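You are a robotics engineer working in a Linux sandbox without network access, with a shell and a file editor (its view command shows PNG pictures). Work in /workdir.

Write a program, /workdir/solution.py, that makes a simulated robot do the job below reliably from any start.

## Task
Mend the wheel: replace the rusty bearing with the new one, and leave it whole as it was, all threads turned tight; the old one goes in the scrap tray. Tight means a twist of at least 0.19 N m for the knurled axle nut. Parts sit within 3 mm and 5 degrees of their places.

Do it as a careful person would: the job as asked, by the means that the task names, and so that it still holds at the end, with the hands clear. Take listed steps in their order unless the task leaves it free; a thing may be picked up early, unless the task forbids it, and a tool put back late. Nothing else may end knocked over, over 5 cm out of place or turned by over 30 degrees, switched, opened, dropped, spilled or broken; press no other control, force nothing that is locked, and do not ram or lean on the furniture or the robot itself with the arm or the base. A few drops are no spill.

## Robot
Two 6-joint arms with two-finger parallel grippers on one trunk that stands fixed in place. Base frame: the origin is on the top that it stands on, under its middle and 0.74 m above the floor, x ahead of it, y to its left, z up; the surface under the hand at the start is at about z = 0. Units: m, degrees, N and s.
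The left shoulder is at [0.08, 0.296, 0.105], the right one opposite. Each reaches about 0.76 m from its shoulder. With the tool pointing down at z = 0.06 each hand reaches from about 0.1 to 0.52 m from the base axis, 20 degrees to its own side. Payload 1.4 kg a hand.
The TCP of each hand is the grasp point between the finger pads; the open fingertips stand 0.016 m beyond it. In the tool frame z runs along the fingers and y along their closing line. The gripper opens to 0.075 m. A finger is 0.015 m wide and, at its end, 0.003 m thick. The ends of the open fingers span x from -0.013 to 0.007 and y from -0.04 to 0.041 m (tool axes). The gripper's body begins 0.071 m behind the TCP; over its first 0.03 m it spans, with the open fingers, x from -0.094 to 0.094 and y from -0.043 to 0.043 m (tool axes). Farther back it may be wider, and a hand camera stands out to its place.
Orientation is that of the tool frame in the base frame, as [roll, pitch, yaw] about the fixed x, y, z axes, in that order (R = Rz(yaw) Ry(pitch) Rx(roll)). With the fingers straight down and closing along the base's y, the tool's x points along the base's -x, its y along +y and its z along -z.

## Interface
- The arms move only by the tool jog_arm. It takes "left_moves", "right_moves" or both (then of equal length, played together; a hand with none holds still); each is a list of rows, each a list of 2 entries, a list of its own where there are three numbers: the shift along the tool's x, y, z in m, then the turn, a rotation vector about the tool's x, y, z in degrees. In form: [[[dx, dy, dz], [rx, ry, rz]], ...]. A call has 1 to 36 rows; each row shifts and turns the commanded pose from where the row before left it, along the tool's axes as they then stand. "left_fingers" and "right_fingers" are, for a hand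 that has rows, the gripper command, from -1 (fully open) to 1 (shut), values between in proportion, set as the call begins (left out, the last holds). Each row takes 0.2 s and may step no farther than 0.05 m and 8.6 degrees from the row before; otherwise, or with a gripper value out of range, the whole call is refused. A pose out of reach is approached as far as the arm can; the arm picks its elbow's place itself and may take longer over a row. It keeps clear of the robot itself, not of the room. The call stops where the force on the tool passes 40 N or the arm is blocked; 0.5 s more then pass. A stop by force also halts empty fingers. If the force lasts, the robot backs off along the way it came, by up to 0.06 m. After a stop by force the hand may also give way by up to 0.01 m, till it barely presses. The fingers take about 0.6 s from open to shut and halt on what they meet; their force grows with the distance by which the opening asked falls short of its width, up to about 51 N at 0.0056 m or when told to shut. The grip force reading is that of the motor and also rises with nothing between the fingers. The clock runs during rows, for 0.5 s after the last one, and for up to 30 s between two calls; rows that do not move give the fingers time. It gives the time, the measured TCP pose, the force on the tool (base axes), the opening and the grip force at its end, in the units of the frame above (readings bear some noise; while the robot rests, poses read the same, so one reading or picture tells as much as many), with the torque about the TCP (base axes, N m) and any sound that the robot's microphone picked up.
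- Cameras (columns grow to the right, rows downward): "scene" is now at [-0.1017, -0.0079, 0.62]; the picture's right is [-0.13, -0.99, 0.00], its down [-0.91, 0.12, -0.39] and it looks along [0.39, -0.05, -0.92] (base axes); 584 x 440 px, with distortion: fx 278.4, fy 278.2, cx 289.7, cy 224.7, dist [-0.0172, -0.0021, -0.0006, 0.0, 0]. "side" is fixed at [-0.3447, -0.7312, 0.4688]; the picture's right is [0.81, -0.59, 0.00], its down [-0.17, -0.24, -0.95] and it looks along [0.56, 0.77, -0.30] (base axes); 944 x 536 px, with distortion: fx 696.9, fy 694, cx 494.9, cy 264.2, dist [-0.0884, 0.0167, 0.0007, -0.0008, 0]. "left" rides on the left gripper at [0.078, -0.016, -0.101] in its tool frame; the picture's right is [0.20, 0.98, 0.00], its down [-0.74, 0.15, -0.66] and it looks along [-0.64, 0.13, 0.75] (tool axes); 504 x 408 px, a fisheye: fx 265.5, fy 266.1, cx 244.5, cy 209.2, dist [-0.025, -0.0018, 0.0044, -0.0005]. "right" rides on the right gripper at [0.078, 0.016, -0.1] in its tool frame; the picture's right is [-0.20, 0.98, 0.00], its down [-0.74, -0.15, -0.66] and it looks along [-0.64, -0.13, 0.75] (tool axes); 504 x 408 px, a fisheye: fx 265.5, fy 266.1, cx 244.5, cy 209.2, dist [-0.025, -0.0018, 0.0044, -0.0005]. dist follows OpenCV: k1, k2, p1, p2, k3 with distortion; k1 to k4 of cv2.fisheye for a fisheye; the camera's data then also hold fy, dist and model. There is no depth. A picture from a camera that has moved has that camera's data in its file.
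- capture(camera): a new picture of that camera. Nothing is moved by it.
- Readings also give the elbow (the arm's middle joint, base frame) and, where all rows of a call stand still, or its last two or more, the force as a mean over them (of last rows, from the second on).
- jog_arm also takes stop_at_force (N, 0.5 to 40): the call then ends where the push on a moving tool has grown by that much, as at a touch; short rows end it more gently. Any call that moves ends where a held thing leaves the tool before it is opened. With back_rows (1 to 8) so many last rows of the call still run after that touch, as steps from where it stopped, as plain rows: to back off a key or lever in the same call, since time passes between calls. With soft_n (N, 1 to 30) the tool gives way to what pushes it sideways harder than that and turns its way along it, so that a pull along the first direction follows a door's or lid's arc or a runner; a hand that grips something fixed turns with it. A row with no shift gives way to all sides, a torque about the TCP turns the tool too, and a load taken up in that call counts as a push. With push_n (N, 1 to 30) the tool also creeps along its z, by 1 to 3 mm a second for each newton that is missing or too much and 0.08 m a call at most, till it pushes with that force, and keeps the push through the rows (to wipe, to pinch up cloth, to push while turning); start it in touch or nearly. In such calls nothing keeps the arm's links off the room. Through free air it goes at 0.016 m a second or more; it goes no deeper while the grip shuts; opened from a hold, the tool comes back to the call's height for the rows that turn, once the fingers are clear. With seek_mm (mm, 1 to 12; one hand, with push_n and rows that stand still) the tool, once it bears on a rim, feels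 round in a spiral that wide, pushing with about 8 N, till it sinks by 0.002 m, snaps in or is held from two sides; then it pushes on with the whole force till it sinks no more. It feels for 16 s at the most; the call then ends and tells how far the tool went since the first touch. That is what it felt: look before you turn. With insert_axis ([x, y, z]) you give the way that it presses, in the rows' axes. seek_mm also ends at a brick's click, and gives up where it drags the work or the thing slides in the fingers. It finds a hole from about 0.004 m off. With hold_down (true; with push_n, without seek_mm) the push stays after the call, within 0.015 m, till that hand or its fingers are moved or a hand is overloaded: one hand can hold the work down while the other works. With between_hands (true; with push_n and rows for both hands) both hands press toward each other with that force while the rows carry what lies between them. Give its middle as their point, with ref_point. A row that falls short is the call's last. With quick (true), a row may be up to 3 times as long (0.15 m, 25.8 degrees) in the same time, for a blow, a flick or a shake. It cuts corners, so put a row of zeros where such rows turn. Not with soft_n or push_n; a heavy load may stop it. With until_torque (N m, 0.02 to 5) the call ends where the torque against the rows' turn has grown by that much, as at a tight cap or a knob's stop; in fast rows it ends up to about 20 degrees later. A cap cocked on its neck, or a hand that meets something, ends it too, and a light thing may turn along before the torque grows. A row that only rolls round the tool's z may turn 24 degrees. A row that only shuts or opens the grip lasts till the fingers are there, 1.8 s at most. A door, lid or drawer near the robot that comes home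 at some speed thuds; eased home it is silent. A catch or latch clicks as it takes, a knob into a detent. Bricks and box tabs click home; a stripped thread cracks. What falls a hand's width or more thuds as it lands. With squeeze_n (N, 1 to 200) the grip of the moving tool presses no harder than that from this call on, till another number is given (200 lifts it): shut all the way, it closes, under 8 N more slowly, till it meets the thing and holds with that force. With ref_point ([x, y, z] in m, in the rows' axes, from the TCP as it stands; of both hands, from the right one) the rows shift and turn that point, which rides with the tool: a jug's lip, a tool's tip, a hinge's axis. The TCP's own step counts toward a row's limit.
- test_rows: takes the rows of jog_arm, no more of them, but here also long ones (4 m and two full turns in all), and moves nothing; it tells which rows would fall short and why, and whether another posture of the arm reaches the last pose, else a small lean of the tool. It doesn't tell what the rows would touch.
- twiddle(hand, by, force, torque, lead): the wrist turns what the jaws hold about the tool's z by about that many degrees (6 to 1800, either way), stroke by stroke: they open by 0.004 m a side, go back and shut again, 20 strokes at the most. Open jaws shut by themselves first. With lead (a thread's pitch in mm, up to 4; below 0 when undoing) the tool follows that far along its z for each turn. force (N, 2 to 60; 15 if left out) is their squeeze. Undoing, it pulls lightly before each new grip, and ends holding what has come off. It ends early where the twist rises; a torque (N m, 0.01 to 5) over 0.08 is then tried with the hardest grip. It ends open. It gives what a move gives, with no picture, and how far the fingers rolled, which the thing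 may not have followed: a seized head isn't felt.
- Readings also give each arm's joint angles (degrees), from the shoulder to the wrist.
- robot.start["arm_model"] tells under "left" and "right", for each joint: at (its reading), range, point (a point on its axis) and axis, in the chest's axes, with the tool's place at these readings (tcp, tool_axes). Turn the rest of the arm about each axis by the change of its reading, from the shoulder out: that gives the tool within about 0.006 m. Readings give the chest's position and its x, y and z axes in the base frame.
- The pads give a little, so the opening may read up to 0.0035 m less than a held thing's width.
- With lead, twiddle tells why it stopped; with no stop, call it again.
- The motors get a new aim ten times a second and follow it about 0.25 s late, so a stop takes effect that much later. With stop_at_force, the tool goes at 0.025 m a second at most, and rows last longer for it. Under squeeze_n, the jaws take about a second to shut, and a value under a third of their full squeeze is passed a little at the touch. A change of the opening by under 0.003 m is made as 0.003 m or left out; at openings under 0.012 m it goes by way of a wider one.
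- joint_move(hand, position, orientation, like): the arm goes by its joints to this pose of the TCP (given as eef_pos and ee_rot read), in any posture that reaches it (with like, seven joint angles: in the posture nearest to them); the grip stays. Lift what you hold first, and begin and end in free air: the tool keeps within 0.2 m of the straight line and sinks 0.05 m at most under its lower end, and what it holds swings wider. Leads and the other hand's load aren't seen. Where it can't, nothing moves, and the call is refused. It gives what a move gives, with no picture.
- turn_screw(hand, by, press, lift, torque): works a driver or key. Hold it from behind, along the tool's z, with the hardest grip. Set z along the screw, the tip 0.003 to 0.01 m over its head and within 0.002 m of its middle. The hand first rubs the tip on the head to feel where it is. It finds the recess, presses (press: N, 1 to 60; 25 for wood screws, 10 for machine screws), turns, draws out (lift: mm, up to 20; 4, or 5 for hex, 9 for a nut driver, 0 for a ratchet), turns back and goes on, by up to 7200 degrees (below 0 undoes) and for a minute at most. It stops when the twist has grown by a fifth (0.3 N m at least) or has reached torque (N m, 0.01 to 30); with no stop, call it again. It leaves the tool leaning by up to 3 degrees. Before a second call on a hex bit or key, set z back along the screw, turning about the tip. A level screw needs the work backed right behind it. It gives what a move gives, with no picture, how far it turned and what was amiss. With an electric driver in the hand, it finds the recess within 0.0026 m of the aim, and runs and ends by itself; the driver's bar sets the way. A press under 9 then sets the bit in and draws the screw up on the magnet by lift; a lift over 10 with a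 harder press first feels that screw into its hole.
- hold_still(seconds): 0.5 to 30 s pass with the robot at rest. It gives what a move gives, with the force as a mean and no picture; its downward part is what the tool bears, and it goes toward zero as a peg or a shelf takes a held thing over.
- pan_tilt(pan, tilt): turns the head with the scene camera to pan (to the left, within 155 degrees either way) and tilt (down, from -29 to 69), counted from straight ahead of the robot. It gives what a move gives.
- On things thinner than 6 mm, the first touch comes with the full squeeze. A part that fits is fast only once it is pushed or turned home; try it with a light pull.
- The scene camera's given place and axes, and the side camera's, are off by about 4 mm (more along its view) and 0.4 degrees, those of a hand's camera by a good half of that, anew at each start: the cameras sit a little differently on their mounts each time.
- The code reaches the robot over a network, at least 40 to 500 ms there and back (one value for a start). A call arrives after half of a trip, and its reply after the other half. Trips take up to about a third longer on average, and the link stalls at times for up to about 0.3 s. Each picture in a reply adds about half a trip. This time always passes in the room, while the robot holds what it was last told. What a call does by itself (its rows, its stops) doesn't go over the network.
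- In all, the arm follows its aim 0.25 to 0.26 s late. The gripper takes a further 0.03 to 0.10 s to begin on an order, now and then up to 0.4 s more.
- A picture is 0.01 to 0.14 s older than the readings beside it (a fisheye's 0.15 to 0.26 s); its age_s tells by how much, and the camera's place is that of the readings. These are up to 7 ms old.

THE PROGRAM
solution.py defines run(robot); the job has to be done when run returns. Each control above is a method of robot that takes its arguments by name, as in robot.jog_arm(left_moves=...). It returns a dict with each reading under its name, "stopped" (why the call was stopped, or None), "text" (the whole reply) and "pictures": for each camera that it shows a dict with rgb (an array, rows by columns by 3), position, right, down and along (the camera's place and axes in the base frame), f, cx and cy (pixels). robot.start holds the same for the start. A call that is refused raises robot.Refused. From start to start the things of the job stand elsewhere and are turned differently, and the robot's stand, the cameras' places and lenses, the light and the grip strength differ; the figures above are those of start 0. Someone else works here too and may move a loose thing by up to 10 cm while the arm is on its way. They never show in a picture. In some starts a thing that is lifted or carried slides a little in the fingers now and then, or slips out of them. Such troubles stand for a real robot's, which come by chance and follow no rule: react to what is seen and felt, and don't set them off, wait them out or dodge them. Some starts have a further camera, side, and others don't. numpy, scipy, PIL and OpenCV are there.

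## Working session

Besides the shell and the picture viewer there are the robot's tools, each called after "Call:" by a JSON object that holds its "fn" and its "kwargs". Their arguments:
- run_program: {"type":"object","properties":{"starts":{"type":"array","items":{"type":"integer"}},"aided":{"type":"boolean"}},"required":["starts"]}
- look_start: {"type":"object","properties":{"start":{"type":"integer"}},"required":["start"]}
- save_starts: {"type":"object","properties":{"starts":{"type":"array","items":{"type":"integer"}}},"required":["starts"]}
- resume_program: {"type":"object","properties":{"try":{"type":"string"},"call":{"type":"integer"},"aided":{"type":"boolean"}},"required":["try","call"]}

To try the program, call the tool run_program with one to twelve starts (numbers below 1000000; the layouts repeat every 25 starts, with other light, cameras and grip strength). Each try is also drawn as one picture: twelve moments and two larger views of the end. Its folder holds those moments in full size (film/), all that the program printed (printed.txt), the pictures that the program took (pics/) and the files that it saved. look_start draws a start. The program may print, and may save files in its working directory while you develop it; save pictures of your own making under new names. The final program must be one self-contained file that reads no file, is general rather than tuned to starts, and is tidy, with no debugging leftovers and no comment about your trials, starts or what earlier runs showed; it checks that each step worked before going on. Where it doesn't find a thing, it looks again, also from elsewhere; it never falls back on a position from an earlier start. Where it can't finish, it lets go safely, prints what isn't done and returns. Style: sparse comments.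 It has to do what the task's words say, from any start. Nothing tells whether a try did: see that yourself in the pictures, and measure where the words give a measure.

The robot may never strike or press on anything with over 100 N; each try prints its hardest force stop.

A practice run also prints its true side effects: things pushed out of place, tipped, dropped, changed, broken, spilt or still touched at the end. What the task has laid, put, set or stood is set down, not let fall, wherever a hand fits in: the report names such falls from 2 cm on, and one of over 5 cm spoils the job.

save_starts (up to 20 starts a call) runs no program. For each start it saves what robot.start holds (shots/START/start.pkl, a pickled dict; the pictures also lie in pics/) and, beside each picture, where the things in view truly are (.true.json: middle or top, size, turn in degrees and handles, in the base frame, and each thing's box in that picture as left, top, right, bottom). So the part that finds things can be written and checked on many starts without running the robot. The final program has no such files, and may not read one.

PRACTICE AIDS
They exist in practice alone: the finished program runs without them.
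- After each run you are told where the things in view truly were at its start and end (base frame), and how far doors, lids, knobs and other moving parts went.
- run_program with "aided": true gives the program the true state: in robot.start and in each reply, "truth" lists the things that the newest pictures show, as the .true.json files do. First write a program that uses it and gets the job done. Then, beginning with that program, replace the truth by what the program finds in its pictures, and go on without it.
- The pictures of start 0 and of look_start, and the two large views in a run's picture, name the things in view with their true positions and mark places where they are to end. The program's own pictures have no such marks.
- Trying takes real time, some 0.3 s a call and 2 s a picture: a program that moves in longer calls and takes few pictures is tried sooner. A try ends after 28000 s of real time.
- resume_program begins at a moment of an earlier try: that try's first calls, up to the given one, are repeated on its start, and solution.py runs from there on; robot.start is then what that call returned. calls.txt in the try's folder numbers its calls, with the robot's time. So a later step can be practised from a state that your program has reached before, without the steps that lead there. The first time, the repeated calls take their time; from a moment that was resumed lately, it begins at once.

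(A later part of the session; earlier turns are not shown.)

```bash
cd /workdir; sed -n 1,450p src/e_job.py
```

```text
# The job

CLEAR, HOVER = 0.16, 0.07
TILTS, TILT_PLAY = (-35, 45), 8
THREAD_TOP = 0.128
FAINT, FOUND, SURE = 0.31, 0.42, 0.5
DISH_RADIUS, DISH_HEIGHT = 0.041, 0.09
TIGHT, WRIST_FRICTION, FIRM = 0.19, 0.2, 0.6
FOLDED = np.radians(150)  # with the elbow bent more, the wrist may touch the upper arm
POLE_LEAN = np.array([-0.31, 0, 0])


class Job:
    def __init__(self, robot):
        self.robot = robot
        self.left, self.right = Arm(robot, 'left'), Arm(robot, 'right')
        self.stack = [RUSTY, WHEEL, OUTER, COLLAR, NUT, CAP]
        self.place = {}
        self.fallen = {}  # the axes of parts that do not simply stand on the table or sit on the axle
        self.axle = self.tray = self.leaflet = None
        self.examined, self.tried = [], []  # places looked at and grips tried since the last good grip
        self.tilt, self.posture, self.floor = {}, {}, {}
        self.stroke = 0

    def body(self, part):
        return part.lying(self.place[part], self.fallen.get(part, UP))

    def from_axle(self, p):
        return norm((p - self.axle)[:2])

    def forget(self, part):
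        if part in self.stack:
            self.stack.remove(part)
        self.place.pop(part, None)
        self.fallen.pop(part, None)

    # Keeping clear

    def clearance(self, balls, skip=()):
        """The least distance of the balls from the things around; blocks are upright, rounded boxes."""
        blocks = [(0 * UP, 0, (0, 0), 0.055, 0.075)]
        blocks += [(arm.base, 0, (0, 0), 0.052, 0.16) for arm in (self.left, self.right)]
        if self.axle is not None:
            blocks += [(self.axle, 0, (0, 0), radius, top)
                       for shape, radius, top in ((STAND, 0.075, 0.008), (AXLE, 0.019, AXLE.height)) if shape not in skip]
        if self.tray:
            middle, yaw = self.tray
            blocks += [(middle + TRAY_HALF[i % 2] * toward(yaw + 90 * i), yaw + 90 * i, (0, TRAY_HALF[1 - i % 2]), 0.005, TRAY_RIM)
                       for i in range(4)]
        P = balls[:, :3]
        pole = np.maximum(P[:, 2:] - 0.09, 0) * POLE_LEAN
        distances = [self.off_leaflet(P) - 0.012, norm(P * LEVEL - pole, axis=1) - 0.02]
        distances += [self.body(part).distance(P) for part in self.place if part not in skip]
        for middle, yaw, half, radius, top in blocks:
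            beside = norm(np.maximum(np.abs((P - middle) @ np.c_[toward(yaw), toward(yaw + 90)]) - half, 0), axis=1) - radius
            above = P[:, 2] - top
            distances.append(np.hypot(np.maximum(beside, 0), np.maximum(above, 0)) + np.minimum(np.maximum(beside, above), 0))
        return (np.min(distances, axis=0) - balls[:, 3]).min()

    def room_at(self, foot, part):
        return self.clearance(np.r_[foot, part.shape.radius][None], [part])

    def off_leaflet(self, P):
        if not self.leaflet:
            return np.ones(len(P))
        edge, yaw = self.leaflet
        behind, along, z = (P - edge) @ toward(yaw), (P - edge) @ toward(yaw + 90), P[:, 2]
        ahead = z * np.cos(LEAFLET_SLOPE) - behind * np.sin(LEAFLET_SLOPE)
        return np.max([ahead, np.abs(along) - LEAFLET_HALF, z - LEAFLET_TOP, behind - LEAFLET_DEPTH], axis=0)

    def over_table(self, arm, q):
        """Behind the trunk, and right of the tray and the right arm, the table ends; what stands there is not seen."""
        elbow, wrist = arm.chain.links(q)[2][2:4]
        edge = min(self.right.base[1], self.tray[0][1]) - 0.03
        return min(elbow[1] + 0.07, wrist[1]) > edge and (wrist[0] > 0.02 or abs(wrist[1]) > 0.25)

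    def way(self, arm, *stops):
        """Joint positions from where the arm is through these stops, and the room at each."""
        corners = np.array([arm.q, *stops])
        far = np.r_[0, np.cumsum(np.abs(np.diff(corners, axis=0)).max(1) + 1e-6)]
        path = np.array([np.interp(far[-1] * eased(np.degrees(far[-1]), 5.5), far, joint) for joint in corners.T]).T
        return list(path), [min(self.clearance(b), (b[:, 2] - b[:, 3]).min() - 0.02) for b in map(arm.balls, (arm.q, *path))]

    def route(self, arm, goal):
        """The first way to the goal that keeps well clear of everything, else the clearest."""
        if arm.chain.slack(goal) < -2:
            raise Trouble(f'the {arm.name} arm cannot reach that far')
        a, b = arm.swung(arm.q), arm.swung(goal)
        detours = [[arm.perch(h, r) for h in headings]
                   for headings in ([(a + b) / 2], [a], [b], [a, b]) for r in (0.21, 0.17, 0.26)]
        detours += [[arm.gate(a)], [arm.gate(b)], [arm.perch(a, 0.17), arm.gate(a)]]
        narrow = []
        for detour in [[]] + detours:
            path, room = self.way(arm, *detour, goal)
            log('route', arm.name, arm.chain.forward(goal + arm.offset)[0] * 1000, 'vias', len(detour), 'room %.0f' % (min(room) * 1000))  #DEV
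            if min(room) < min(0.022, room[0], room[-1]) - 0.003:
                if min(room) > min(0.003, room[0], room[-1]) - 0.003:
                    narrow.append((min(room), path))
            elif arm.passes(path):
                return path
        for _, path in sorted(narrow, key=lambda option: -option[0]):
            if arm.passes(path):
                return path
        raise Trouble(f'the {arm.name} arm finds no clear way')

    def go(self, arm, goal, **options):
        arm.drive(self.route(arm, goal), free=0.4, **options)

    def travel(self, arm, pose, **options):
        self.go(arm, arm.solve(pose), **options)

    def rest(self, arm):
        self.go(arm, arm.perch(60 if arm is self.left else 0))

    def postures(self, arm, hold, foot, opening, lift, skip=(), yaws=range(-130, 131, 10)):
        """Orientations in which the hand can stand there and rise by lift, as (merit, room, R), the best first."""
        found = []
        for yaw in yaws:
            R = stand(hold, foot, tool(arm.heading(foot) + yaw, tilt_of(hold)))[1]
            joints = [arm.solve(stand(hold, foot + z * UP, R)) for z in (0, lift)]
            slack = min(map(arm.chain.slack, joints))
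            hands = [arm.balls(q, opening) for q in joints] if slack > 2 else None
            if hands and (hands[0] @ [0, 0, 1, -1.15]).min() > -0.003:
                room = min(self.clearance(balls, skip) for balls in hands)
                found.append((min(room, 0.025) + 0.0004 * min(slack, 12) - 0.00002 * abs(yaw), room, R))
        return sorted(found, key=lambda option: -option[0])

    def best_posture(self, arm, hold, foot, *more):
        for _, _, R in self.postures(arm, hold, foot, *more):
            return R
        raise Trouble(f'the {arm.name} hand cannot get to {foot.round(2)}')

    def grips(self, arm, part):
        """The grips on a loose part that have room, the best first; some have it nearer to one finger. The last resort
        is one fingertip on its top, which drags it into the open. Beside the stand, the fingertips stay above its plate.
        A tipped part is taken across its level diameter, else by its faces."""
        foot, axis, usual, options = self.place[part], self.fallen.get(part, UP), self.tilt[arm.name], []
        top, rim = part.shape.height + 0.002, WIDEST / 2 + part.shape.radius - 0.0035
        height = max(min(0.0155 - foot[2], top) * (self.from_axle(foot) < 0.125), part.grip)
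        facing = {yaw: abs(axis @ toward(arm.heading(foot) + yaw + 90)) for yaw in range(-130, 131, 10)}
        across, faces = [yaw for yaw in facing if facing[yaw] < 0.2], [yaw for yaw in facing if facing[yaw] > 0.96]
        ways = [(usual + more, aside, height, part.opening, across) for more in (0, -6, 6) for aside in (0, -0.008, 0.008)]
        openings = [(part.opening, across)]
        if part in self.fallen:
            openings += [(part.width + 0.013, across), (part.shape.height + 0.028, faces)]
        elif part is not WHEEL:
            ways += [(tilt, aside, part.shape.height, WIDEST, across) for tilt in (-25, -15) for aside in (-rim, rim)]
        ways += [(tilt, 0, height, *opening) for tilt in np.linspace(*TILTS, 9) for opening in openings]
        skip = [STAND, part] if part.small or axis[2] > 0.95 else [STAND]
        for tilt, aside, height, usual_opening, yaws in ways:
            hold = pinch(part, tilt, aside, height - part.grip)
            opening, drags = min(usual_opening + 2 * abs(aside), WIDEST), abs(aside) == rim
            for merit, room, R in self.postures(arm, hold, foot, opening, HOVER, skip, yaws):
                held = part.body(foot, R.T @ axis)
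                cost = 0.0005 * abs(tilt_of(held) - usual) + abs(aside) + 0.04 * abs(held.axis[1]) + 0.01 * (opening < part.opening)
                worth = 4 * (room > 0.01) + (-1 if drags or room < 0.002 else 2 if self.askew(arm, held) else 4)
                worth -= 2 * sum(dragging == drags and R[:, 1] @ line > 0.85 for dragging, line in self.tried)
                helps = not drags or self.room_at(dragged(hold, foot, R), part) > self.room_at(foot, part) + 0.018
                if helps and room > (-0.004 if part in self.fallen else 0.002):
                    options.append((merit - cost, worth, hold, R, opening, room))
        return [option[1:] for option in sorted(options, key=lambda option: (-option[1], -option[0]))]

    def may_dip(self, arm, path, hold, foot, R, play=0.0):
        """Whether, at the end of that path, the robot lets the hand go down to the foot and up, with play to all sides."""
        shifts = [abs(z) * UP + play * toward(90 * i) for i, z in enumerate(np.linspace(HOVER, -HOVER, 15))]
        joints = [arm.solve(stand(hold, foot + shift, R), path[-1]) for shift in shifts]
        return min(map(arm.chain.slack, joints)) >= 0 and arm.passes(path, joints)

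    def approach(self, arm, part):
        """The best grip that the arm can get to, with some play if that can be had, and the way there."""
        foot, best = self.place[part], (-1, None)
        log('  approach', foot * 1000, np.degrees(arm.offset))  #DEV
        for worth, hold, R, opening, room in self.grips(arm, part):
            if best[0] >= worth + 5:
                break
            goal = arm.solve(stand(hold, foot + HOVER * UP, R))
            path, passing = self.way(arm, goal)
            if min(passing) < 0.012:
                folded = self.way(arm, arm.perch(arm.swung(goal), 0.17), goal)
                path, passing = max((path, passing), folded, key=lambda way: min(way[1]))
            worth += min(passing) > 0.012
            grade = 0  #DEV
            for play, points in ((0.004, 4), (0, 1)):
                if min(passing) > 0.002 and worth + points > best[0] and self.may_dip(arm, path, hold, foot, R, play):
                    best = worth + points, (hold, R, opening, room, path)
                    grade = worth + points  #DEV
                    DEV['choice'] = 'tilt %.0f yaw %.0f aside %.0f room %.0f' % (tilt_of(hold), (np.degrees(np.arctan2(-R[0, 1], R[1, 1])) - arm.heading(foot) + 180) % 360 - 180, hold.foot[1] * 1000, room * 1000), 'passing %.0f grade %d' % (min(passing) * 1000, grade)  #DEV
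            log('  try tilt %.0f yaw %.0f aside %.0f room %.0f' % (tilt_of(hold), (np.degrees(np.arctan2(-R[0, 1], R[1, 1])) - arm.heading(foot) + 180) % 360 - 180, hold.foot[1] * 1000, room * 1000), 'passing %.0f grade %d' % (min(passing) * 1000, grade), DEV.pop('rows', '') if not grade else '')  #DEV
        if best[1] is None:
            raise Beyond(f'the {arm.name} hand cannot get to the {part.name}')
        log('  chose', *DEV['choice'])  #DEV
        return best[1]

    def askew(self, arm, hold):
        return abs(tilt_of(hold) - self.tilt[arm.name]) > TILT_PLAY + 4 or abs(hold.axis[1]) > 0.5

    # Finding things

    def overview(self, pan=0):
        self.robot.pan_tilt(pan=pan, tilt=66)
        pic = self.robot.capture(camera='scene')['pictures']['scene']
        table = Plan(View(pic), 0.2 * toward(pan), 0.25, 0.01)
        return View(pic, balance(np.median(table.rgb[table.seen > 0], axis=0), WOOD))

    def survey(self):
        for pan in (0, -30, 30):
            view = self.overview(pan)
            score, foot = Plan(view, 0.25 * toward(pan) + 0.09 * UP, 0.45, 0.002).rounds(WHEEL.shape, 1)[0]
            if score > 0.45 and self.axle is None:
                self.axle = foot
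            self.see_tray(view, 0.25 * toward(pan), 0.55)
            if self.axle is not None and self.tray:
                break
        else:
            raise Trouble('the wheel and the scrap tray were not both found')
        self.place = {part: self.axle + part.seat * UP for part in self.stack}
        self.map_table(self.right, view)
        behind = Plan(view, np.array([self.axle[0] + 0.52, self.axle[1], 0]), 0.5, 0.005)
        score, middle, yaw = behind.oblong(STEEL, (0.015, LEAFLET_HALF), (0.03, 0, 0.03), range(-44, 45, 2))
        if score > 0.45:
            self.leaflet = middle - 0.015 * toward(yaw), yaw
        for foot in self.candidates(view, SPARE, self.axle, 0.5)[:1]:
            self.place[SPARE] = foot
        log('survey', self.axle * 1000, self.tray, self.leaflet, self.place.get(SPARE))  #DEV

    def map_table(self, arm, view):
        """Notes how far the table beside the arm is bare around each point."""
        plan = Plan(view, arm.base + 0.15 * toward(60), 0.35, 0.004)
        colour = tint(cv2.blur(plan.rgb, (3, 3)))
        wood = np.median(colour[(plan.seen > 0) & (np.abs(colour - WOOD) < 0.2).all(-1)], axis=0)
        taken = cv2.morphologyEx(np.uint8((np.abs(colour - wood) > 0.075).any(-1) * plan.seen), cv2.MORPH_OPEN, np.ones((5, 5)))
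        self.floor[arm.name] = plan.points, cv2.distanceTransform(1 - taken, cv2.DIST_L2, 5) * plan.step * plan.seen

    def see_tray(self, view, near, half):
        plan = Plan(view, near * LEVEL + 0.034 * UP, half, 0.004)
        score, middle, yaw = plan.oblong(GOLD, TRAY_HALF, (0.02,) * 3, range(0, 180, 6))
        log('  tray %.2f' % score, middle * 1000, yaw)  #DEV
        if score > 0.4:
            self.tray = middle, yaw
        return score > 0.4

    def in_tray(self, foot):
        middle, yaw = self.tray
        return (np.abs((foot - middle) @ np.c_[toward(yaw), toward(yaw + 90)]) < TRAY_HALF - 0.005).all()

    def candidates(self, view, part, near, half, level=0.0, tipped=False):
        """Places that look like the part and are not taken by something else. A tipped part may lie on another one."""
        plan = Plan(view, near * LEVEL + (level + 0.85 * part.shape.height) * UP, half, 0.002)
        others = [foot * LEVEL for other, foot in self.place.items()
                  if other is not part and (not tipped or other is WHEEL or other.shape is part.shape)] + [self.axle]
        peaks = plan.rounds(part.shape, 5) + (plan.rounds(BEARING_ON_EDGE, 5) if tipped and part.shape is BEARING else [])
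        return [foot + level * UP for score, foot in sorted(peaks, key=lambda peak: -peak[0])
                if score > 0.12 and norm(foot - others, axis=1).min() > 0.025 and self.off_leaflet(foot[None])[0] > 0]

    def assembly(self, without=None):
        shapes = [(part.shape, self.place[part][2]) for part in self.stack if part is not without]
        return Body([(AXLE, 0.0)] + shapes, self.axle)

    def surroundings(self, arm):
        return [Body([(STAND, 0.0)], self.axle)] + ([arm.held] if arm.part else [])

    def sight_axle(self, arm, wide=False):
        """Corrects the arm by what is on the axle."""
        view, seen = arm.look(), self.assembly()
        if wide:
            seen.foot = Plan(view, self.axle + 0.09 * UP, 0.16, 0.002).rounds(WHEEL.shape, 1)[0][1]
        quality = track(view, seen, self.surroundings(arm), reaches=(24, 12, 6, 3, 2, 2)[0 if wide else 1:], lean=6)
        log_fit('axle', quality, seen, self.assembly())  #DEV
        if quality > FOUND:
            arm.learn(seen, self.assembly())
        return quality > FOUND

    def sight_on_axle(self, arm, part, heights):
        """Looks for the part at about these heights on the axle; notes where it is."""
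        view, below = arm.look(), self.assembly(without=part)
        for z in (z for z in heights if z >= part.seat):
            seen, base = part.body(self.axle + z * UP), self.assembly(without=part)
            if WHEEL in self.stack and part is not WHEEL and track(view, base, [seen]) > FOUND:
                log_fit('base', 1, base, below)  #DEV
                seen = part.body(base.at(z), base.axis)
            else:
                base = below
            quality = track(view, seen, [base, *self.surroundings(arm)], loose=0.004, lean=2)
            foot = frame(base.axis).T @ (seen.centre - base.foot) - seen.middle * UP
            log('  on axle', part.name, 'q=%.2f' % quality, foot * 1000, 'seat', part.seat * 1000, 'lean %.1f' % seen.lean)  #DEV
            if quality > FOUND and norm(foot[:2]) < 0.007:
                if abs(foot[2] - part.seat) < (0.0025 if base is not below else 0.004):
                    foot = part.seat * UP
                self.place[part] = self.axle + max(foot[2], part.seat) * UP
                if part not in self.stack:
                    self.stack.append(part)
                return True
        return False

    def sight_loose(self, arm, part, near):
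        """Looks for the part on the table; notes where it is, and corrects the arm's height and lean by it."""
        if part in self.fallen and not self.stands(self.body(part)):
            return self.sight_fallen(arm, part)
        view = arm.look()
        for foot in sorted(self.candidates(view, part, near, 0.22)[:3], key=lambda foot: norm(foot - near) > 0.03):
            level = TRAY_FLOOR * self.in_tray(foot)
            seen = part.body(foot + level * UP)
            quality = track(view, seen, lean=3)
            log_fit(part.name, quality, seen, part.body(near))  #DEV
            if quality > FOUND and abs(seen.foot[2]) < 0.025 and seen.lean < 12:
                seen = arm.learn(seen, part.body(seen.centre * LEVEL + level * UP), play=0.1)
                self.place[part] = seen.centre * LEVEL + level * UP
                self.fallen.pop(part, None)
                return True
        return part in self.fallen and self.sight_fallen(arm, part)

    def stands(self, body):
        return body.lean < 12 and body.foot[2] < 0.025 and self.from_axle(body.foot) > 0.09

    def sight_fallen(self, arm, part):
        """Beside the axle, the things on it show where the hand is; then the part need not be seen well."""
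        seen = self.body(part)
        placed = self.from_axle(seen.foot) < 0.12 and WHEEL in self.stack and self.sight_axle(arm)
        reaches, loose = ((5, 3, 2, 2), 0.003) if placed else ((20, 10, 5, 3, 2, 2), 0.01)
        quality = track(arm.look(), seen, [self.assembly()], reaches, loose, 5, part.small)
        log_fit(part.name + ' fallen %d' % placed, quality, seen, self.body(part))  #DEV
        if quality > (FOUND if placed else FAINT):
            self.place[part], self.fallen[part] = part.place_of(seen), seen.axis
        return placed or quality > FAINT

    def look_at(self, arm, target, side, distances):
        """A picture of the target, from that many degrees to the side; None if the hand cannot get there."""
        for distance, beyond, tilt in product(distances, (0, 0.07), (10, 30, -15, 45)):
            R = tool(arm.heading(target) + side, tilt)
            p = target - distance * R[:, 2] - beyond * R[:, 0]
            q = arm.solve((p, R))
            if arm.chain.slack(q) > 2 and self.over_table(arm, q) and self.clearance(arm.balls(q)) > 0.025:
                try:
                    path = self.route(arm, q)
                except Trouble:
                    continue
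                arm.drive(path, free=0.4)
                if self.from_axle(target) < 0.12 and WHEEL in self.stack:
                    self.sight_axle(arm)
                return arm.look()
        return None

    def lies(self, view, part, target, half):
        """The ways in which the part may lie around the target, on the table or on the wheel, the best first."""
        others, fits, on_wheel = [self.assembly()], [], target[2] > 0.06 and part is not WHEEL
        axes = [UP, -UP] + [leaning(lean, a) for lean in (35, 65, 95, 130) for a in range(0, 360, 40)]
        if on_wheel and part in (CAP, COLLAR):
            for a in range(0, 360, 15):
                axes = [leaning(lean, a) for lean in (-120, -90, -60, 60, 90, 120)] + [toward(a + 90), toward(a - 90)]
                middle = self.axle + DISH_RADIUS * toward(a) + DISH_HEIGHT * UP
                fits += tumble(view, part, middle, axes, others, reaches=(8, 4, 2, 2), loose=0.002, lean=8)
        else:
            for foot in self.candidates(view, part, target, half, 0.085 * on_wheel, True)[:4]:
                middle = foot + max(0.012, part.shape.height / 2) * UP
                fits += tumble(view, part, middle, axes, others, reaches=(16, 8, 4, 3, 2, 2), loose=0.02, lean=20)
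        return sorted([(quality, seen) for quality, seen in fits if quality > FOUND and self.credible(view, part, seen)],
                      key=lambda fit: -fit[0])

    def credible(self, view, part, seen):
        """Whether the part could lie there and be seen, or only something else that looks like it."""
        middle = seen.at(part.shape.height / 2)
        sight = np.c_[np.linspace(view.eye, middle, 30), np.zeros(30)]
        rim = circle(middle, seen.axis, min(part.shape.radius, 0.021))
        return (-0.02 < middle[2] < 0.13 and min(norm(middle - arm.base) for arm in (self.left, self.right)) < 0.6
                and middle[0] > -0.08 and self.clearance(sight, [part]) > -0.013
                and self.assembly().distance(rim).min() > -0.004 and self.off_leaflet(rim).min() > -0.01)

    def confirm(self, view, part, quality, guess):
        """Tries a guess on another picture; returns a score and the better fit. In the open, nothing rests at a slant."""
        seen = part.body(guess.foot, guess.axis)
        again = track(view, seen, [self.assembly()], (12, 6, 3, 2, 2), 0.005, 5, part.small)
        rests = 0.04 if (seen.lean + 12) % 90 < 24 else -0.06 * (self.room_at(seen.centre, part) > 0.01)
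        score = (quality + again) / 2 - 0.5 * norm(seen.axis - guess.axis) + rests
        if score > 0.4: log('   lie %.2f %.2f score %.2f lean %.0f to %.0f' % (quality, again, score, seen.lean, heading_of(seen.axis)), seen.at(part.shape.height / 2) * 1000)  #DEV
        return score * (again > FAINT), seen

    def examine(self, arm, part, target):
        """Finds how the part lies near the target. One picture leaves open which way it leans, so two must agree."""
        looks, promising = [], target[2] > 0.06
        log('  examine', target * 1000, true_place(arm, part))  #DEV
        for side in (-25, 25, 70, -70, 110, -110):
            view = self.look_at(arm, target, side, part.shape.radius + np.array([0.08, 0.12, 0.18, 0.26]))
            if not view:
                continue
            looks.append((view, self.lies(view, part, target, 0.06 + part.shape.radius)[:8]))
            log('   look', side, ['%.2f' % quality for quality, _ in looks[-1][1][:2]], 'pic', DEV['pics'])  #DEV
            promising |= any(quality > 0.55 for quality, _ in looks[-1][1])
            fits = [self.confirm(other, part, *guess) for (_, guesses), (other, _) in permutations(looks, 2) for guess in guesses]
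            score, seen = max(fits, key=lambda fit: fit[0], default=(0, None))
            if score > SURE:
                self.place[part], self.fallen[part] = part.place_of(seen), seen.axis
                if self.stands(seen):
                    self.sight_loose(arm, part, seen.foot * LEVEL)
                log('  found', self.place[part] * 1000, self.fallen.get(part))  #DEV
                return True
            if len(looks) == (4 if promising else 2):
                break
        return False

    def search(self, arm, part, near):
        """Looks for a part that is not where it was thought to be: on the axle, on the wheel, then ever farther off."""
        self.forget(part)
        if self.from_axle(near) < 0.09 and part.seat >= max([0] + [other.seat for other in self.stack]):
            self.over_axle(arm)
            if self.sight_on_axle(arm, part, (part.seat, part.seat + 0.008, 0.112, THREAD_TOP)):
                return
        arm.work_at('table')
        if self.from_axle(near) < 0.15 and WHEEL in self.stack and self.examine(arm, part, self.axle + DISH_HEIGHT * UP):
            return
        near, glimpses = near * LEVEL, []
        spots = [arm.base + radius * toward(a) for radius in (0.22, 0.48) for a in range(-105, 106, 42)]
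        spots = sorted([near, self.axle] + spots, key=lambda spot: norm(spot - near))
        for spot in spots:
            view = self.look_at(arm, spot, 0, (0.17, 0.25, 0.35))
            log('  sweep', spot * 1000, view is not None)  #DEV
            glimpses += [(quality - 0.5 * np.clip(norm(seen.centre - near) - 0.08, 0, 0.26), seen.centre)
                         for quality, seen in (self.lies(view, part, spot, 0.25) if view else []) if quality > SURE]
            for promise, glimpse in sorted(glimpses, key=lambda option: -option[0]):
                if (promise > SURE or spot is spots[-1]) and all(norm(glimpse - p) > 0.04 for p in self.examined):
                    log('  promise %.2f' % promise)  #DEV
                    self.examined.append(glimpse)
                    if self.examine(arm, part, glimpse):
                        return
        self.examined.clear()
        raise Beyond(f'the {arm.name} hand camera does not find the {part.name}')

    def parking_spot(self, arm, hold, owner):
        """The nearest bare piece of table on the owner's side that leaves room for the part and the hands."""
        part, (points, bare) = arm.part, self.floor[owner.name]
        holds = {owner: pinch(part, self.tilt[owner.name]), arm: hold}
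        best = -np.inf, None
        for heading in [*range(20, 116, 5), *range(15, -61, -5)] if owner is self.left else range(60, -16, -5):
            for radius in (0.24, 0.27, 0.3, 0.21, 0.33, 0.36):
                foot = owner.base + radius * toward(heading)
                joints = [(a, a.solve(stand(h, foot + z * UP, tool(a.heading(foot), tilt_of(h)))))
                          for a, h in holds.items() for z in (0, 0.06)]
                if any(a.chain.slack(q) < 5 or q[2] > FOLDED for a, q in joints):
                    continue
                hands = np.vstack([a.balls(q, part.opening) for a, q in joints])
                room = min(self.clearance(hands) - 0.025, self.room_at(foot, part) - 0.04)
                margin = bare.flat[norm(points - foot, axis=-1).argmin()] - part.shape.radius - 0.045
                score = min(room, 0) + 0.5 * min(margin, 0)
                if score >= 0:
                    return foot
                if room > -0.035 and score > best[0]:
                    best = score, foot
        if best[1] is None:
            raise Trouble(f'there is no room to set the {part.name} down')
        return best[1]
```

```bash
cd /workdir; sed -n 451,900p src/e_job.py
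```

```text
    # Taking and putting

    def at_axle(self, arm, hold, z, turn=0.0):
        return stand(hold, self.axle + z * UP, rotv(np.radians(turn) * UP) @ self.posture[arm.name])

    def over_axle(self, arm, **options):
        arm.work_at('axle')
        tips = max([AXLE.height] + [self.place[part][2] + part.shape.height for part in self.stack]) + 0.02
        hold, z = (arm.hold, CLEAR) if arm.part else (pinch(COLLAR, self.tilt[arm.name]), tips)
        self.travel(arm, self.at_axle(arm, hold, z), **options)

    def close_on(self, arm, part):
        """Shuts the fingers on the part; a wrong width shows that they missed it."""
        arm.fingers(0)
        log('  grip', part.name, 'gap %.1f' % (arm.gap * 1000), arm.reply[arm.name + '_grasp_force'], true_place(arm, part))  #DEV
        if arm.gap < 0.008 or (abs(arm.gap - part.width) > 0.004 and part not in self.fallen):
            arm.fingers(part.opening)
            return False
        self.examined, self.tried = [], []
        hold = self.body(part).within(*arm.pose)
        axis = unit(hold.axis * [1, 0, 1])
        arm.part, arm.width, arm.unsure = part, arm.gap, part in self.fallen
        arm.hold = part.body(hold.at(part.grip) * [1, 0, 1] - part.grip * axis, axis)
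        return True

    def check_hold(self, arm):
        """Looks whether the part has shifted in the fingers."""
        seen = arm.held
        quality = track(arm.look(), seen, reaches=(12, 6, 3, 2, 2), loose=0.004, lean=4)
        log_fit('hold', quality, seen.within(*arm.pose), arm.hold)  #DEV
        if quality > FOUND:
            sure = 1 / (1 + np.degrees(np.sqrt(seen.spread[3, 3] + seen.spread[4, 4])) ** 2 / 4)
            seen = seen.within(*arm.pose)
            turned = np.degrees(norm(seen.axis - arm.hold.axis))
            axis = unit((arm.hold.axis + (1 if turned > 6 else sure) * (seen.axis - arm.hold.axis)) * [1, 0, 1])
            arm.hold = arm.part.body(seen.centre - seen.middle * axis, axis)

    def take_off(self, arm, part):
        hold = pinch(part, self.tilt[arm.name])
        self.over_axle(arm, opening=WIDEST)
        if not self.sight_axle(arm) or not self.sight_on_axle(arm, part, (self.place[part][2], THREAD_TOP, 0.112)):
            return self.search(arm, part, self.axle)
        z = self.place[part][2]
        arm.move(self.at_axle(arm, hold, z + 0.022), step=0.012, free=0.4)
        self.sight_axle(arm)
        for higher in (0, 0.003, -0.003):
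            arm.settle(self.at_axle(arm, hold, z + higher), 0.003, step=0.006, opening=part.opening)
            if self.close_on(arm, part):
                break
        else:
            raise Trouble(f'the fingers missed the {part.name}')
        if part is NUT:
            self.unscrew(arm)
        arm.load = part.weight
        self.forget(part)
        arm.move(self.at_axle(arm, arm.hold, CLEAR), step=0.008)
        if arm.held.foot[2] < AXLE.height + 0.003:
            raise Trouble(f'the {part.name} is stuck on the axle')

    def pick_up(self, arm, part):
        arm.work_at('table')
        was = self.place[part]
        self.go(arm, arm.gate(arm.heading(was)), opening=WIDEST)
        hold, R, opening, room, path = self.approach(arm, part)
        arm.drive(path, free=0.4)
        if not self.sight_loose(arm, part, was):
            return self.search(arm, part, was)
        moved, was = norm(self.place[part] - was), self.place[part]
        if moved > np.clip(room - 0.01, 0.008, 0.025) or (moved > 0.002 and not self.may_dip(arm, [arm.q], hold, was, R)):
            return
        arm.move(stand(hold, was + 0.028 * UP, R), free=0.4)
        if not self.sight_loose(arm, part, was) or norm(self.place[part] - was) > 0.012:
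            return arm.move(stand(hold, was + HOVER * UP, R))
        off = arm.settle(stand(hold, self.place[part], R), 0.003, step=0.007, opening=opening)
        drags = abs(hold.foot[1]) > part.shape.radius
        self.tried.append((drags, R[:, 1]))
        if drags and off < BLOCKED + 0.006:
            arm.fingers(0.015)
            self.place[part] = dragged(hold, self.place[part], R)
            log('  dragged', true_place(arm, part), arm.reply[arm.name + '_contact_force'])  #DEV
        elif off < BLOCKED and self.close_on(arm, part):
            arm.load = part.weight
            self.forget(part)
        arm.move(stand(hold, was + HOVER * UP, R), step=0.008)
        if part in self.fallen:
            self.search(arm, part, was)

    def take(self, arm, part, regrip):
        """A fallen part, and with regrip one that sits askew in the fingers, is set down and taken anew."""
        for _ in range(10):
            (self.take_off if part in self.stack else self.pick_up)(arm, part)
            if arm.part:
                self.check_hold(arm)
                if not (regrip and (arm.unsure or self.askew(arm, arm.hold))):
                    return
                self.park(arm, part)
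        raise Trouble(f'the {part.name} could not be picked up')

    def set_down(self, arm, hold, foot, R, opening):
        arm.move(stand(hold, foot + 0.014 * UP, R), step=0.012, free=0.4)
        for depth in (0.004, 0.009, 0.014, 0.019, 0.024):
            pose = stand(hold, foot - depth * UP, R)
            arm.move(pose, step=0.004)
            if arm.pose[0][2] - pose[0][2] > 0.004:
                break
        log('  set down', arm.held.foot * 1000, 'depth', depth, true_place(arm, arm.part))  #DEV
        self.place[arm.part] = arm.held.centre * LEVEL + foot[2] * UP
        arm.let_go(opening)
        arm.rise(0.11)

    def park(self, arm, part, owner=None):
        """Sets the part down as upright as the hand can; one that is upside down first comes to stand on edge."""
        arm.work_at('table')
        hold = propped(part, arm.hold, np.clip(tilt_of(arm.hold), *TILTS))
        foot = self.parking_spot(arm, hold, owner or arm)
        R = tool(arm.heading(foot), tilt_of(hold))
        self.travel(arm, stand(hold, foot + 0.06 * UP, R))
        self.check_hold(arm)
        hold = propped(part, arm.hold, np.clip(tilt_of(arm.hold), *TILTS))
        upright = hold.axis @ arm.hold.axis > 0.9 and not arm.unsure
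        self.set_down(arm, hold, foot, R, min(part.opening - part.width + arm.width, WIDEST))
        if not (self.sight_loose(arm, part, self.place[part]) if upright else self.examine(arm, part, foot)):
            self.search(arm, part, foot)

    def scrap(self, arm, part):
        """The hand comes down steeply between the tray's walls, so the bearing touches down on its edge."""
        arm.work_at('table')
        hold, opening = propped(part, arm.hold, -8), part.width + 0.014
        for _ in range(4):
            foot = self.tray[0] + TRAY_FLOOR * UP
            R = self.best_posture(arm, hold, foot, opening, 0.1)
            self.travel(arm, stand(hold, foot + 0.1 * UP, R))
            if not self.see_tray(arm.look(), foot, 0.25):
                self.rest(arm)
                self.see_tray(self.overview(-20), foot, 0.5)
            elif norm((self.tray[0] - foot)[:2]) < 0.025:
                break
        else:
            raise Trouble('the scrap tray was not found')
        foot = self.tray[0] + TRAY_FLOOR * UP
        self.set_down(arm, hold, foot, R, opening)
        self.see_tray(arm.look(), foot, 0.25)
        if not self.sight_loose(arm, part, foot):
            self.search(arm, part, foot)

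    def stir(self, arm, z, radius):
        """Moves the held part round in a small circle while it bears down."""
        p, R = self.at_axle(arm, arm.hold, z)
        ways = [toward(a) * min(1, a / 90, (540 - a) / 90) for a in range(30, 541, 30)]
        arm.follow([(p + radius * way, rotv(0.02 * np.cross(UP, way)) @ R) for way in ways])

    def feed(self, arm, end, short=0.0):
        """Lowers the held part along the axle, feeling round where it catches; it may stay that far short of the end."""
        z = arm.held.foot[2]
        while z > end:
            z = max(end, z - (0.011 if z > 0.1 or z < end + 0.02 else 0.02))
            arm.move(self.at_axle(arm, arm.hold, z), step=0.005)
            log('  feed %.0f' % (z * 1000), (arm.held.foot - self.axle) * 1000, true_place(arm, arm.part))  #DEV
            for radius in (0.002, 0.004, 0.006):
                if arm.held.foot[2] > z + 0.0045:
                    self.stir(arm, max(z, arm.held.foot[2] - 0.006), radius)
                    arm.move(self.at_axle(arm, arm.hold, z), step=0.005)
                    log('  stirred', radius, (arm.held.foot - self.axle) * 1000, true_place(arm, arm.part))  #DEV
            if arm.held.foot[2] > max(z + 0.0045, end + short):
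                raise Trouble(f'the {arm.part.name} catches on the axle')

    def put_on(self, arm, part):
        self.over_axle(arm)
        self.check_hold(arm)
        arm.move(self.at_axle(arm, arm.hold, AXLE.height + 0.011), step=0.005, free=0.4)
        if WHEEL in self.stack:
            self.sight_axle(arm)
        arm.settle(self.at_axle(arm, arm.hold, AXLE.height + 0.005), 0.0015, step=0.004, free=0.4)
        arm.heard = ''
        if part is NUT:
            self.screw_on(arm)
        elif part is CAP:
            self.feed(arm, part.seat + 0.001)
            self.press_home(arm)
        else:
            self.feed(arm, part.seat, short=0.008)
            self.stir(arm, part.seat - 0.004, 0.002)
        arm.let_go(part.opening)
        self.stack.append(part)
        self.place[part] = self.axle + part.seat * UP
        hold = pinch(part, self.tilt[arm.name])
        if part is NUT:
            self.swing(arm, hold, 0, part.seat)
        arm.move(self.at_axle(arm, hold, part.seat + 0.03), step=0.01, opening=WIDEST)
        found = self.sight_on_axle(arm, part, (part.seat, part.seat + 0.008))
        arm.move(self.at_axle(arm, pinch(COLLAR, self.tilt[arm.name]), 0.17), step=0.012)
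        if not found:
            self.search(arm, part, self.axle)

    def press_home(self, arm):
        for force in (12, 18, 24, 30):
            if 'snap' in arm.heard or 'click' in arm.heard:
                return
            arm.move(self.at_axle(arm, arm.hold, CAP.seat), push=force)
            log('  press', force, arm.heard, true_place(arm, CAP))  #DEV
        arm.move(self.at_axle(arm, arm.hold, CAP.seat))
        if self.lifts(arm, 0.005):
            raise Trouble('the cap does not snap on')

    # The nut

    def turn_of(self, arm):
        return np.degrees(logr(arm.pose[1] @ self.posture[arm.name].T)[2])

    def swing(self, arm, hold, turn, z, pitch=0.0, **options):
        """Turns the hand about the axle to the angle turn, along a thread that starts at the height z."""
        start = self.turn_of(arm)
        turns = (turn - start) * eased(abs(turn - start), 15 if options.get('quick') else 7.5)
        return arm.follow([self.at_axle(arm, hold, z + pitch * a / 360, start + a) for a in turns], **options)

    def lifts(self, arm, height=0.008):
        """Whether the held part follows a light pull."""
        p, R = arm.pose
        arm.move((p + height * UP, R), step=0.004)
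        log('  pull %.1f' % ((arm.pose[0][2] - p[2]) * 1000), 'twist %.2f' % arm.twist, true_place(arm, arm.part))  #DEV
        return arm.pose[0][2] - p[2] > 0.0025

    def regrip(self, arm, turn):
        hold = pinch(NUT, self.tilt[arm.name])
        arm.let_go(0.062)
        self.swing(arm, hold, turn, self.place[NUT][2], quick=True, free=0.25)
        if not self.close_on(arm, NUT):
            raise Trouble('the fingers missed the nut')

    def turn_nut(self, arm, turn, **options):
        start = self.turn_of(arm)
        finished = self.swing(arm, arm.hold, turn, self.place[NUT][2], PITCH, **options)
        z = self.place[NUT][2] + PITCH * (self.turn_of(arm) - start) / 360
        self.place[NUT] = self.axle + np.clip(z, NUT.seat, THREAD_TOP) * UP
        log('  turned %.0f' % (self.turn_of(arm) - start), 'twist %.2f' % arm.twist, (arm.held.foot - self.axle) * 1000)  #DEV
        return finished

    def unscrew(self, arm):
        for _ in range(int(10 * 180 / self.stroke)):
            if self.lifts(arm):
                return self.swing(arm, arm.hold, 0, THREAD_TOP + 0.008)
            self.regrip(arm, -self.stroke)
            self.turn_nut(arm, self.stroke)
        arm.let_go(NUT.opening)
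        raise Trouble('the nut does not come off')

    def screw_on(self, arm):
        hover, bearing_down = THREAD_TOP + 0.007, THREAD_TOP - 0.004
        self.feed(arm, hover)
        for attempt in range(4):
            self.swing(arm, arm.hold, self.stroke, hover)
            arm.move(self.at_axle(arm, arm.hold, bearing_down, self.stroke), step=0.004)
            log('  on thread', (arm.held.foot - self.axle) * 1000, true_place(arm, NUT))  #DEV
            self.swing(arm, arm.hold, -self.stroke, bearing_down - 0.002 * attempt, PITCH, until_torque=0.25)
            if not self.lifts(arm):
                break
            self.swing(arm, arm.hold, 0, hover)
            self.check_hold(arm)
            self.sight_axle(arm)
        else:
            raise Trouble('the nut does not take the thread')
        self.stack.append(NUT)
        self.place[NUT] = self.axle + (THREAD_TOP - PITCH / 2) * UP
        enough = FIRM
        for _ in range(int(10 * 180 / self.stroke)):
            self.regrip(arm, self.stroke)
            if not self.turn_nut(arm, -self.stroke, until_torque=0.25) or arm.twist > 0.28:
                if self.tighten(arm) > enough:
                    return self.stack.remove(NUT)
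                enough = max(enough - 0.06, TIGHT + WRIST_FRICTION)
        arm.let_go(NUT.opening)
        raise Trouble('the nut does not get tight')

    def tighten(self, arm):
        """Turns on by small steps until the nut stands firm; returns the greatest twist felt."""
        self.regrip(arm, 15)
        turn, most = self.turn_of(arm), 0.0
        for _ in range(22):
            turn = min(turn, self.turn_of(arm)) - 1.6
            arm.move(self.at_axle(arm, arm.hold, self.place[NUT][2], turn))
            log('  tighten %.1f twist %.2f' % (self.turn_of(arm), arm.twist), true_place(arm, NUT) if arm.twist > 0.5 else '')  #DEV
            most = max(most, arm.twist)
            if most > FIRM:
                break
        return most

    # The steps

    def prepare(self):
        views = {}
        for arm in (self.left, self.right):
            views[arm] = [arm.hand_view(self.robot.start['pictures'][arm.name])] if arm.gap > 0.074 else []
            arm.anchor()
            p, R = arm.pose
            arm.move((p + 0.04 * unit(arm.base - p * LEVEL) + 0.02 * UP, R), opening=WIDEST)
            self.go(arm, arm.perch(0))
            views[arm].append(arm.glance())
        self.rest(self.left)
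        self.survey()
        self.choose_postures()
        for arm in (self.right, self.left):
            self.travel(arm, self.highest(arm, 0.195))
            arm.check_camera(views[arm] + [arm.glance()])
            seen = self.sight_axle(arm, wide=True)
            self.travel(arm, self.highest(arm, 0.175))
            if not self.sight_axle(arm, wide=not seen):
                raise Trouble(f'the {arm.name} hand camera does not see the wheel')
            self.rest(arm)
        self.map_table(self.left, self.left.look())
        self.choose_postures()

    def highest(self, arm, z):
        hold = pinch(COLLAR, self.tilt[arm.name])
        poses = [self.at_axle(arm, hold, z - 0.004 * i) for i in range(6)]
        return next((pose for pose in poses if arm.slack(pose) > 2), poses[-1])

    def choose_postures(self):
        """The left hand leans out just enough to lift the wheel off. The right one leans so that the axle
        passes between its body and its camera when it reaches down to the lower bearing."""
        arm, heading = self.left, self.left.heading(self.axle)
        tilts = [t for t in range(13, 37, 2) if arm.slack(stand(pinch(WHEEL, t), self.axle + CLEAR * UP, tool(heading, t))) > 4]
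        if not tilts:
            raise Trouble('the wheel is out of reach')
        self.tilt = {'left': tilts[0], 'right': -25}
        self.posture['left'] = tool(heading, tilts[0])
        hold = pinch(NUT, tilts[0])
        self.stroke = next((a for a in range(95, 30, -5)
                            if arm.slack(*(self.at_axle(arm, hold, THREAD_TOP + 0.01, s * (a + 8)) for s in (-1, 1))) > 3), 30)
        self.posture['right'] = self.best_posture(self.right, pinch(RUSTY, -25), self.place[RUSTY], WIDEST, 0.145,
                                                  [AXLE, STAND, *self.stack], range(-130, -99, 5))
        log('postures', self.tilt, self.stroke)  #DEV

    def done(self, part, put):
        """A part that has fallen beside the wheel may stay there until the wheel is out of the way."""
        place = self.place.get(part)
        if put == self.park and WHEEL in self.stack and part not in self.stack:
            return place is None or place[2] < 0.05
        if place is None or (part in self.stack) != (put == self.put_on):
            return False
        if put == self.put_on:
            return place[2] <= part.seat
        if put == self.scrap:
            return self.in_tray(place)
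        return self.from_axle(place) > 0.2 and part not in self.fallen

    def shift(self, owner, part, put):
        """Takes the part from wherever it is and puts it, again and again until that is seen to have worked.
        What is beyond the owner's hand, the other hand brings over."""
        arm, near, beyond = owner, (self.axle + owner.base) / 2, 0
        must_feel = put == self.put_on and part in (NUT, CAP)
        for _ in range(10):
            try:
                arm.anchor()
                if not arm.part:
                    if part not in self.place:
                        self.search(arm, part, near)
                    if self.done(part, put) and not must_feel and arm is owner:
                        return
                    near = self.place[part]
                    self.take(arm, part, put == self.put_on and arm is owner)
                if arm is not owner:
                    self.park(arm, part, owner)
                    self.rest(arm)
                    arm = owner
                    continue
                put(arm, part)
                if self.done(part, put):
                    return
            except (Trouble, self.robot.Refused) as trouble:
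                print(f'{part.name}: {trouble}')
                if isinstance(trouble, Slipped):
                    near = arm.held.foot
                    arm.let_go(WIDEST)
                    self.forget(part)
                self.back_off(arm)
                if isinstance(trouble, Beyond):
                    self.rest(arm)
                    arm, beyond = self.left if arm is self.right else self.right, beyond + 1
                    if part in self.fallen:
                        self.forget(part)
                    if put == self.park and self.done(part, put):
                        return
                    if beyond == 2 and put == self.put_on and WHEEL in self.stack:
                        self.uncover(part)
                    elif beyond == 4:
                        break
        raise Trouble(f'the {part.name} could not be put in its place')

    def uncover(self, part):
        """Takes the wheel off again to get at a part that may lie under it."""
        fitted = self.stack[self.stack.index(WHEEL):]
        for other in fitted[::-1] + [part]:
            self.shift(self.left, other, self.park)
        for other in fitted:
            self.shift(self.left, other, self.put_on)

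    def back_off(self, arm):
        if arm.part in self.stack:
            arm.let_go(arm.part.opening)
        if not self.manages(arm.rise, 0.21 if arm.part is WHEEL else 0.19, step=0.008):
            self.manages(self.rest, arm)

    def manages(self, action, *arguments, **options):
        try:
            action(*arguments, **options)
        except (Trouble, self.robot.Refused) as trouble:
            print(trouble)
            return False
        return True

    def steps(self):
        left, right, parts = self.left, self.right, [CAP, NUT, COLLAR, OUTER, WHEEL]
        steps = [('finding the parts', self.prepare)]
        steps += [(f'taking off the {part.name}', self.shift, left, part, self.park) for part in parts]
        steps += [(f'laying the {part.name} ready', self.shift, left, part, self.park) for part in parts[:-1]]
        steps += [('making room', self.rest, left),
                  ('scrapping the rusty bearing', self.shift, right, RUSTY, self.scrap),
                  ('fitting the new bearing', self.shift, right, SPARE, self.put_on),
                  ('making room', self.rest, right)]
        steps += [(f'fitting the {part.name}', self.shift, left, part, self.put_on) for part in parts[::-1]]
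        return steps + [('clearing the hands', self.rest, left)]

    def give_up(self):
        for arm in (self.left, self.right):
            if arm.part:
                self.manages(self.scrap if arm.part is RUSTY else self.park, arm, arm.part)
            if arm.part:
                p, R = arm.pose
                self.manages(arm.move, (p - arm.held.foot[2] * UP, R), step=0.005, stop_at_force=15)
                self.manages(arm.let_go, WIDEST)
                self.back_off(arm)
            self.manages(self.rest, arm)


def run(robot):
    job = Job(robot)
    steps = job.steps()
    for i, (name, action, *arguments) in enumerate(steps):
        if skip_step(job, i, name): continue  #DEV
        if not job.manages(action, *arguments):
            print(f'Not done: {", ".join(step[0] for step in steps[i:])}.')
            return job.give_up()
    print('The wheel is mended.')
```

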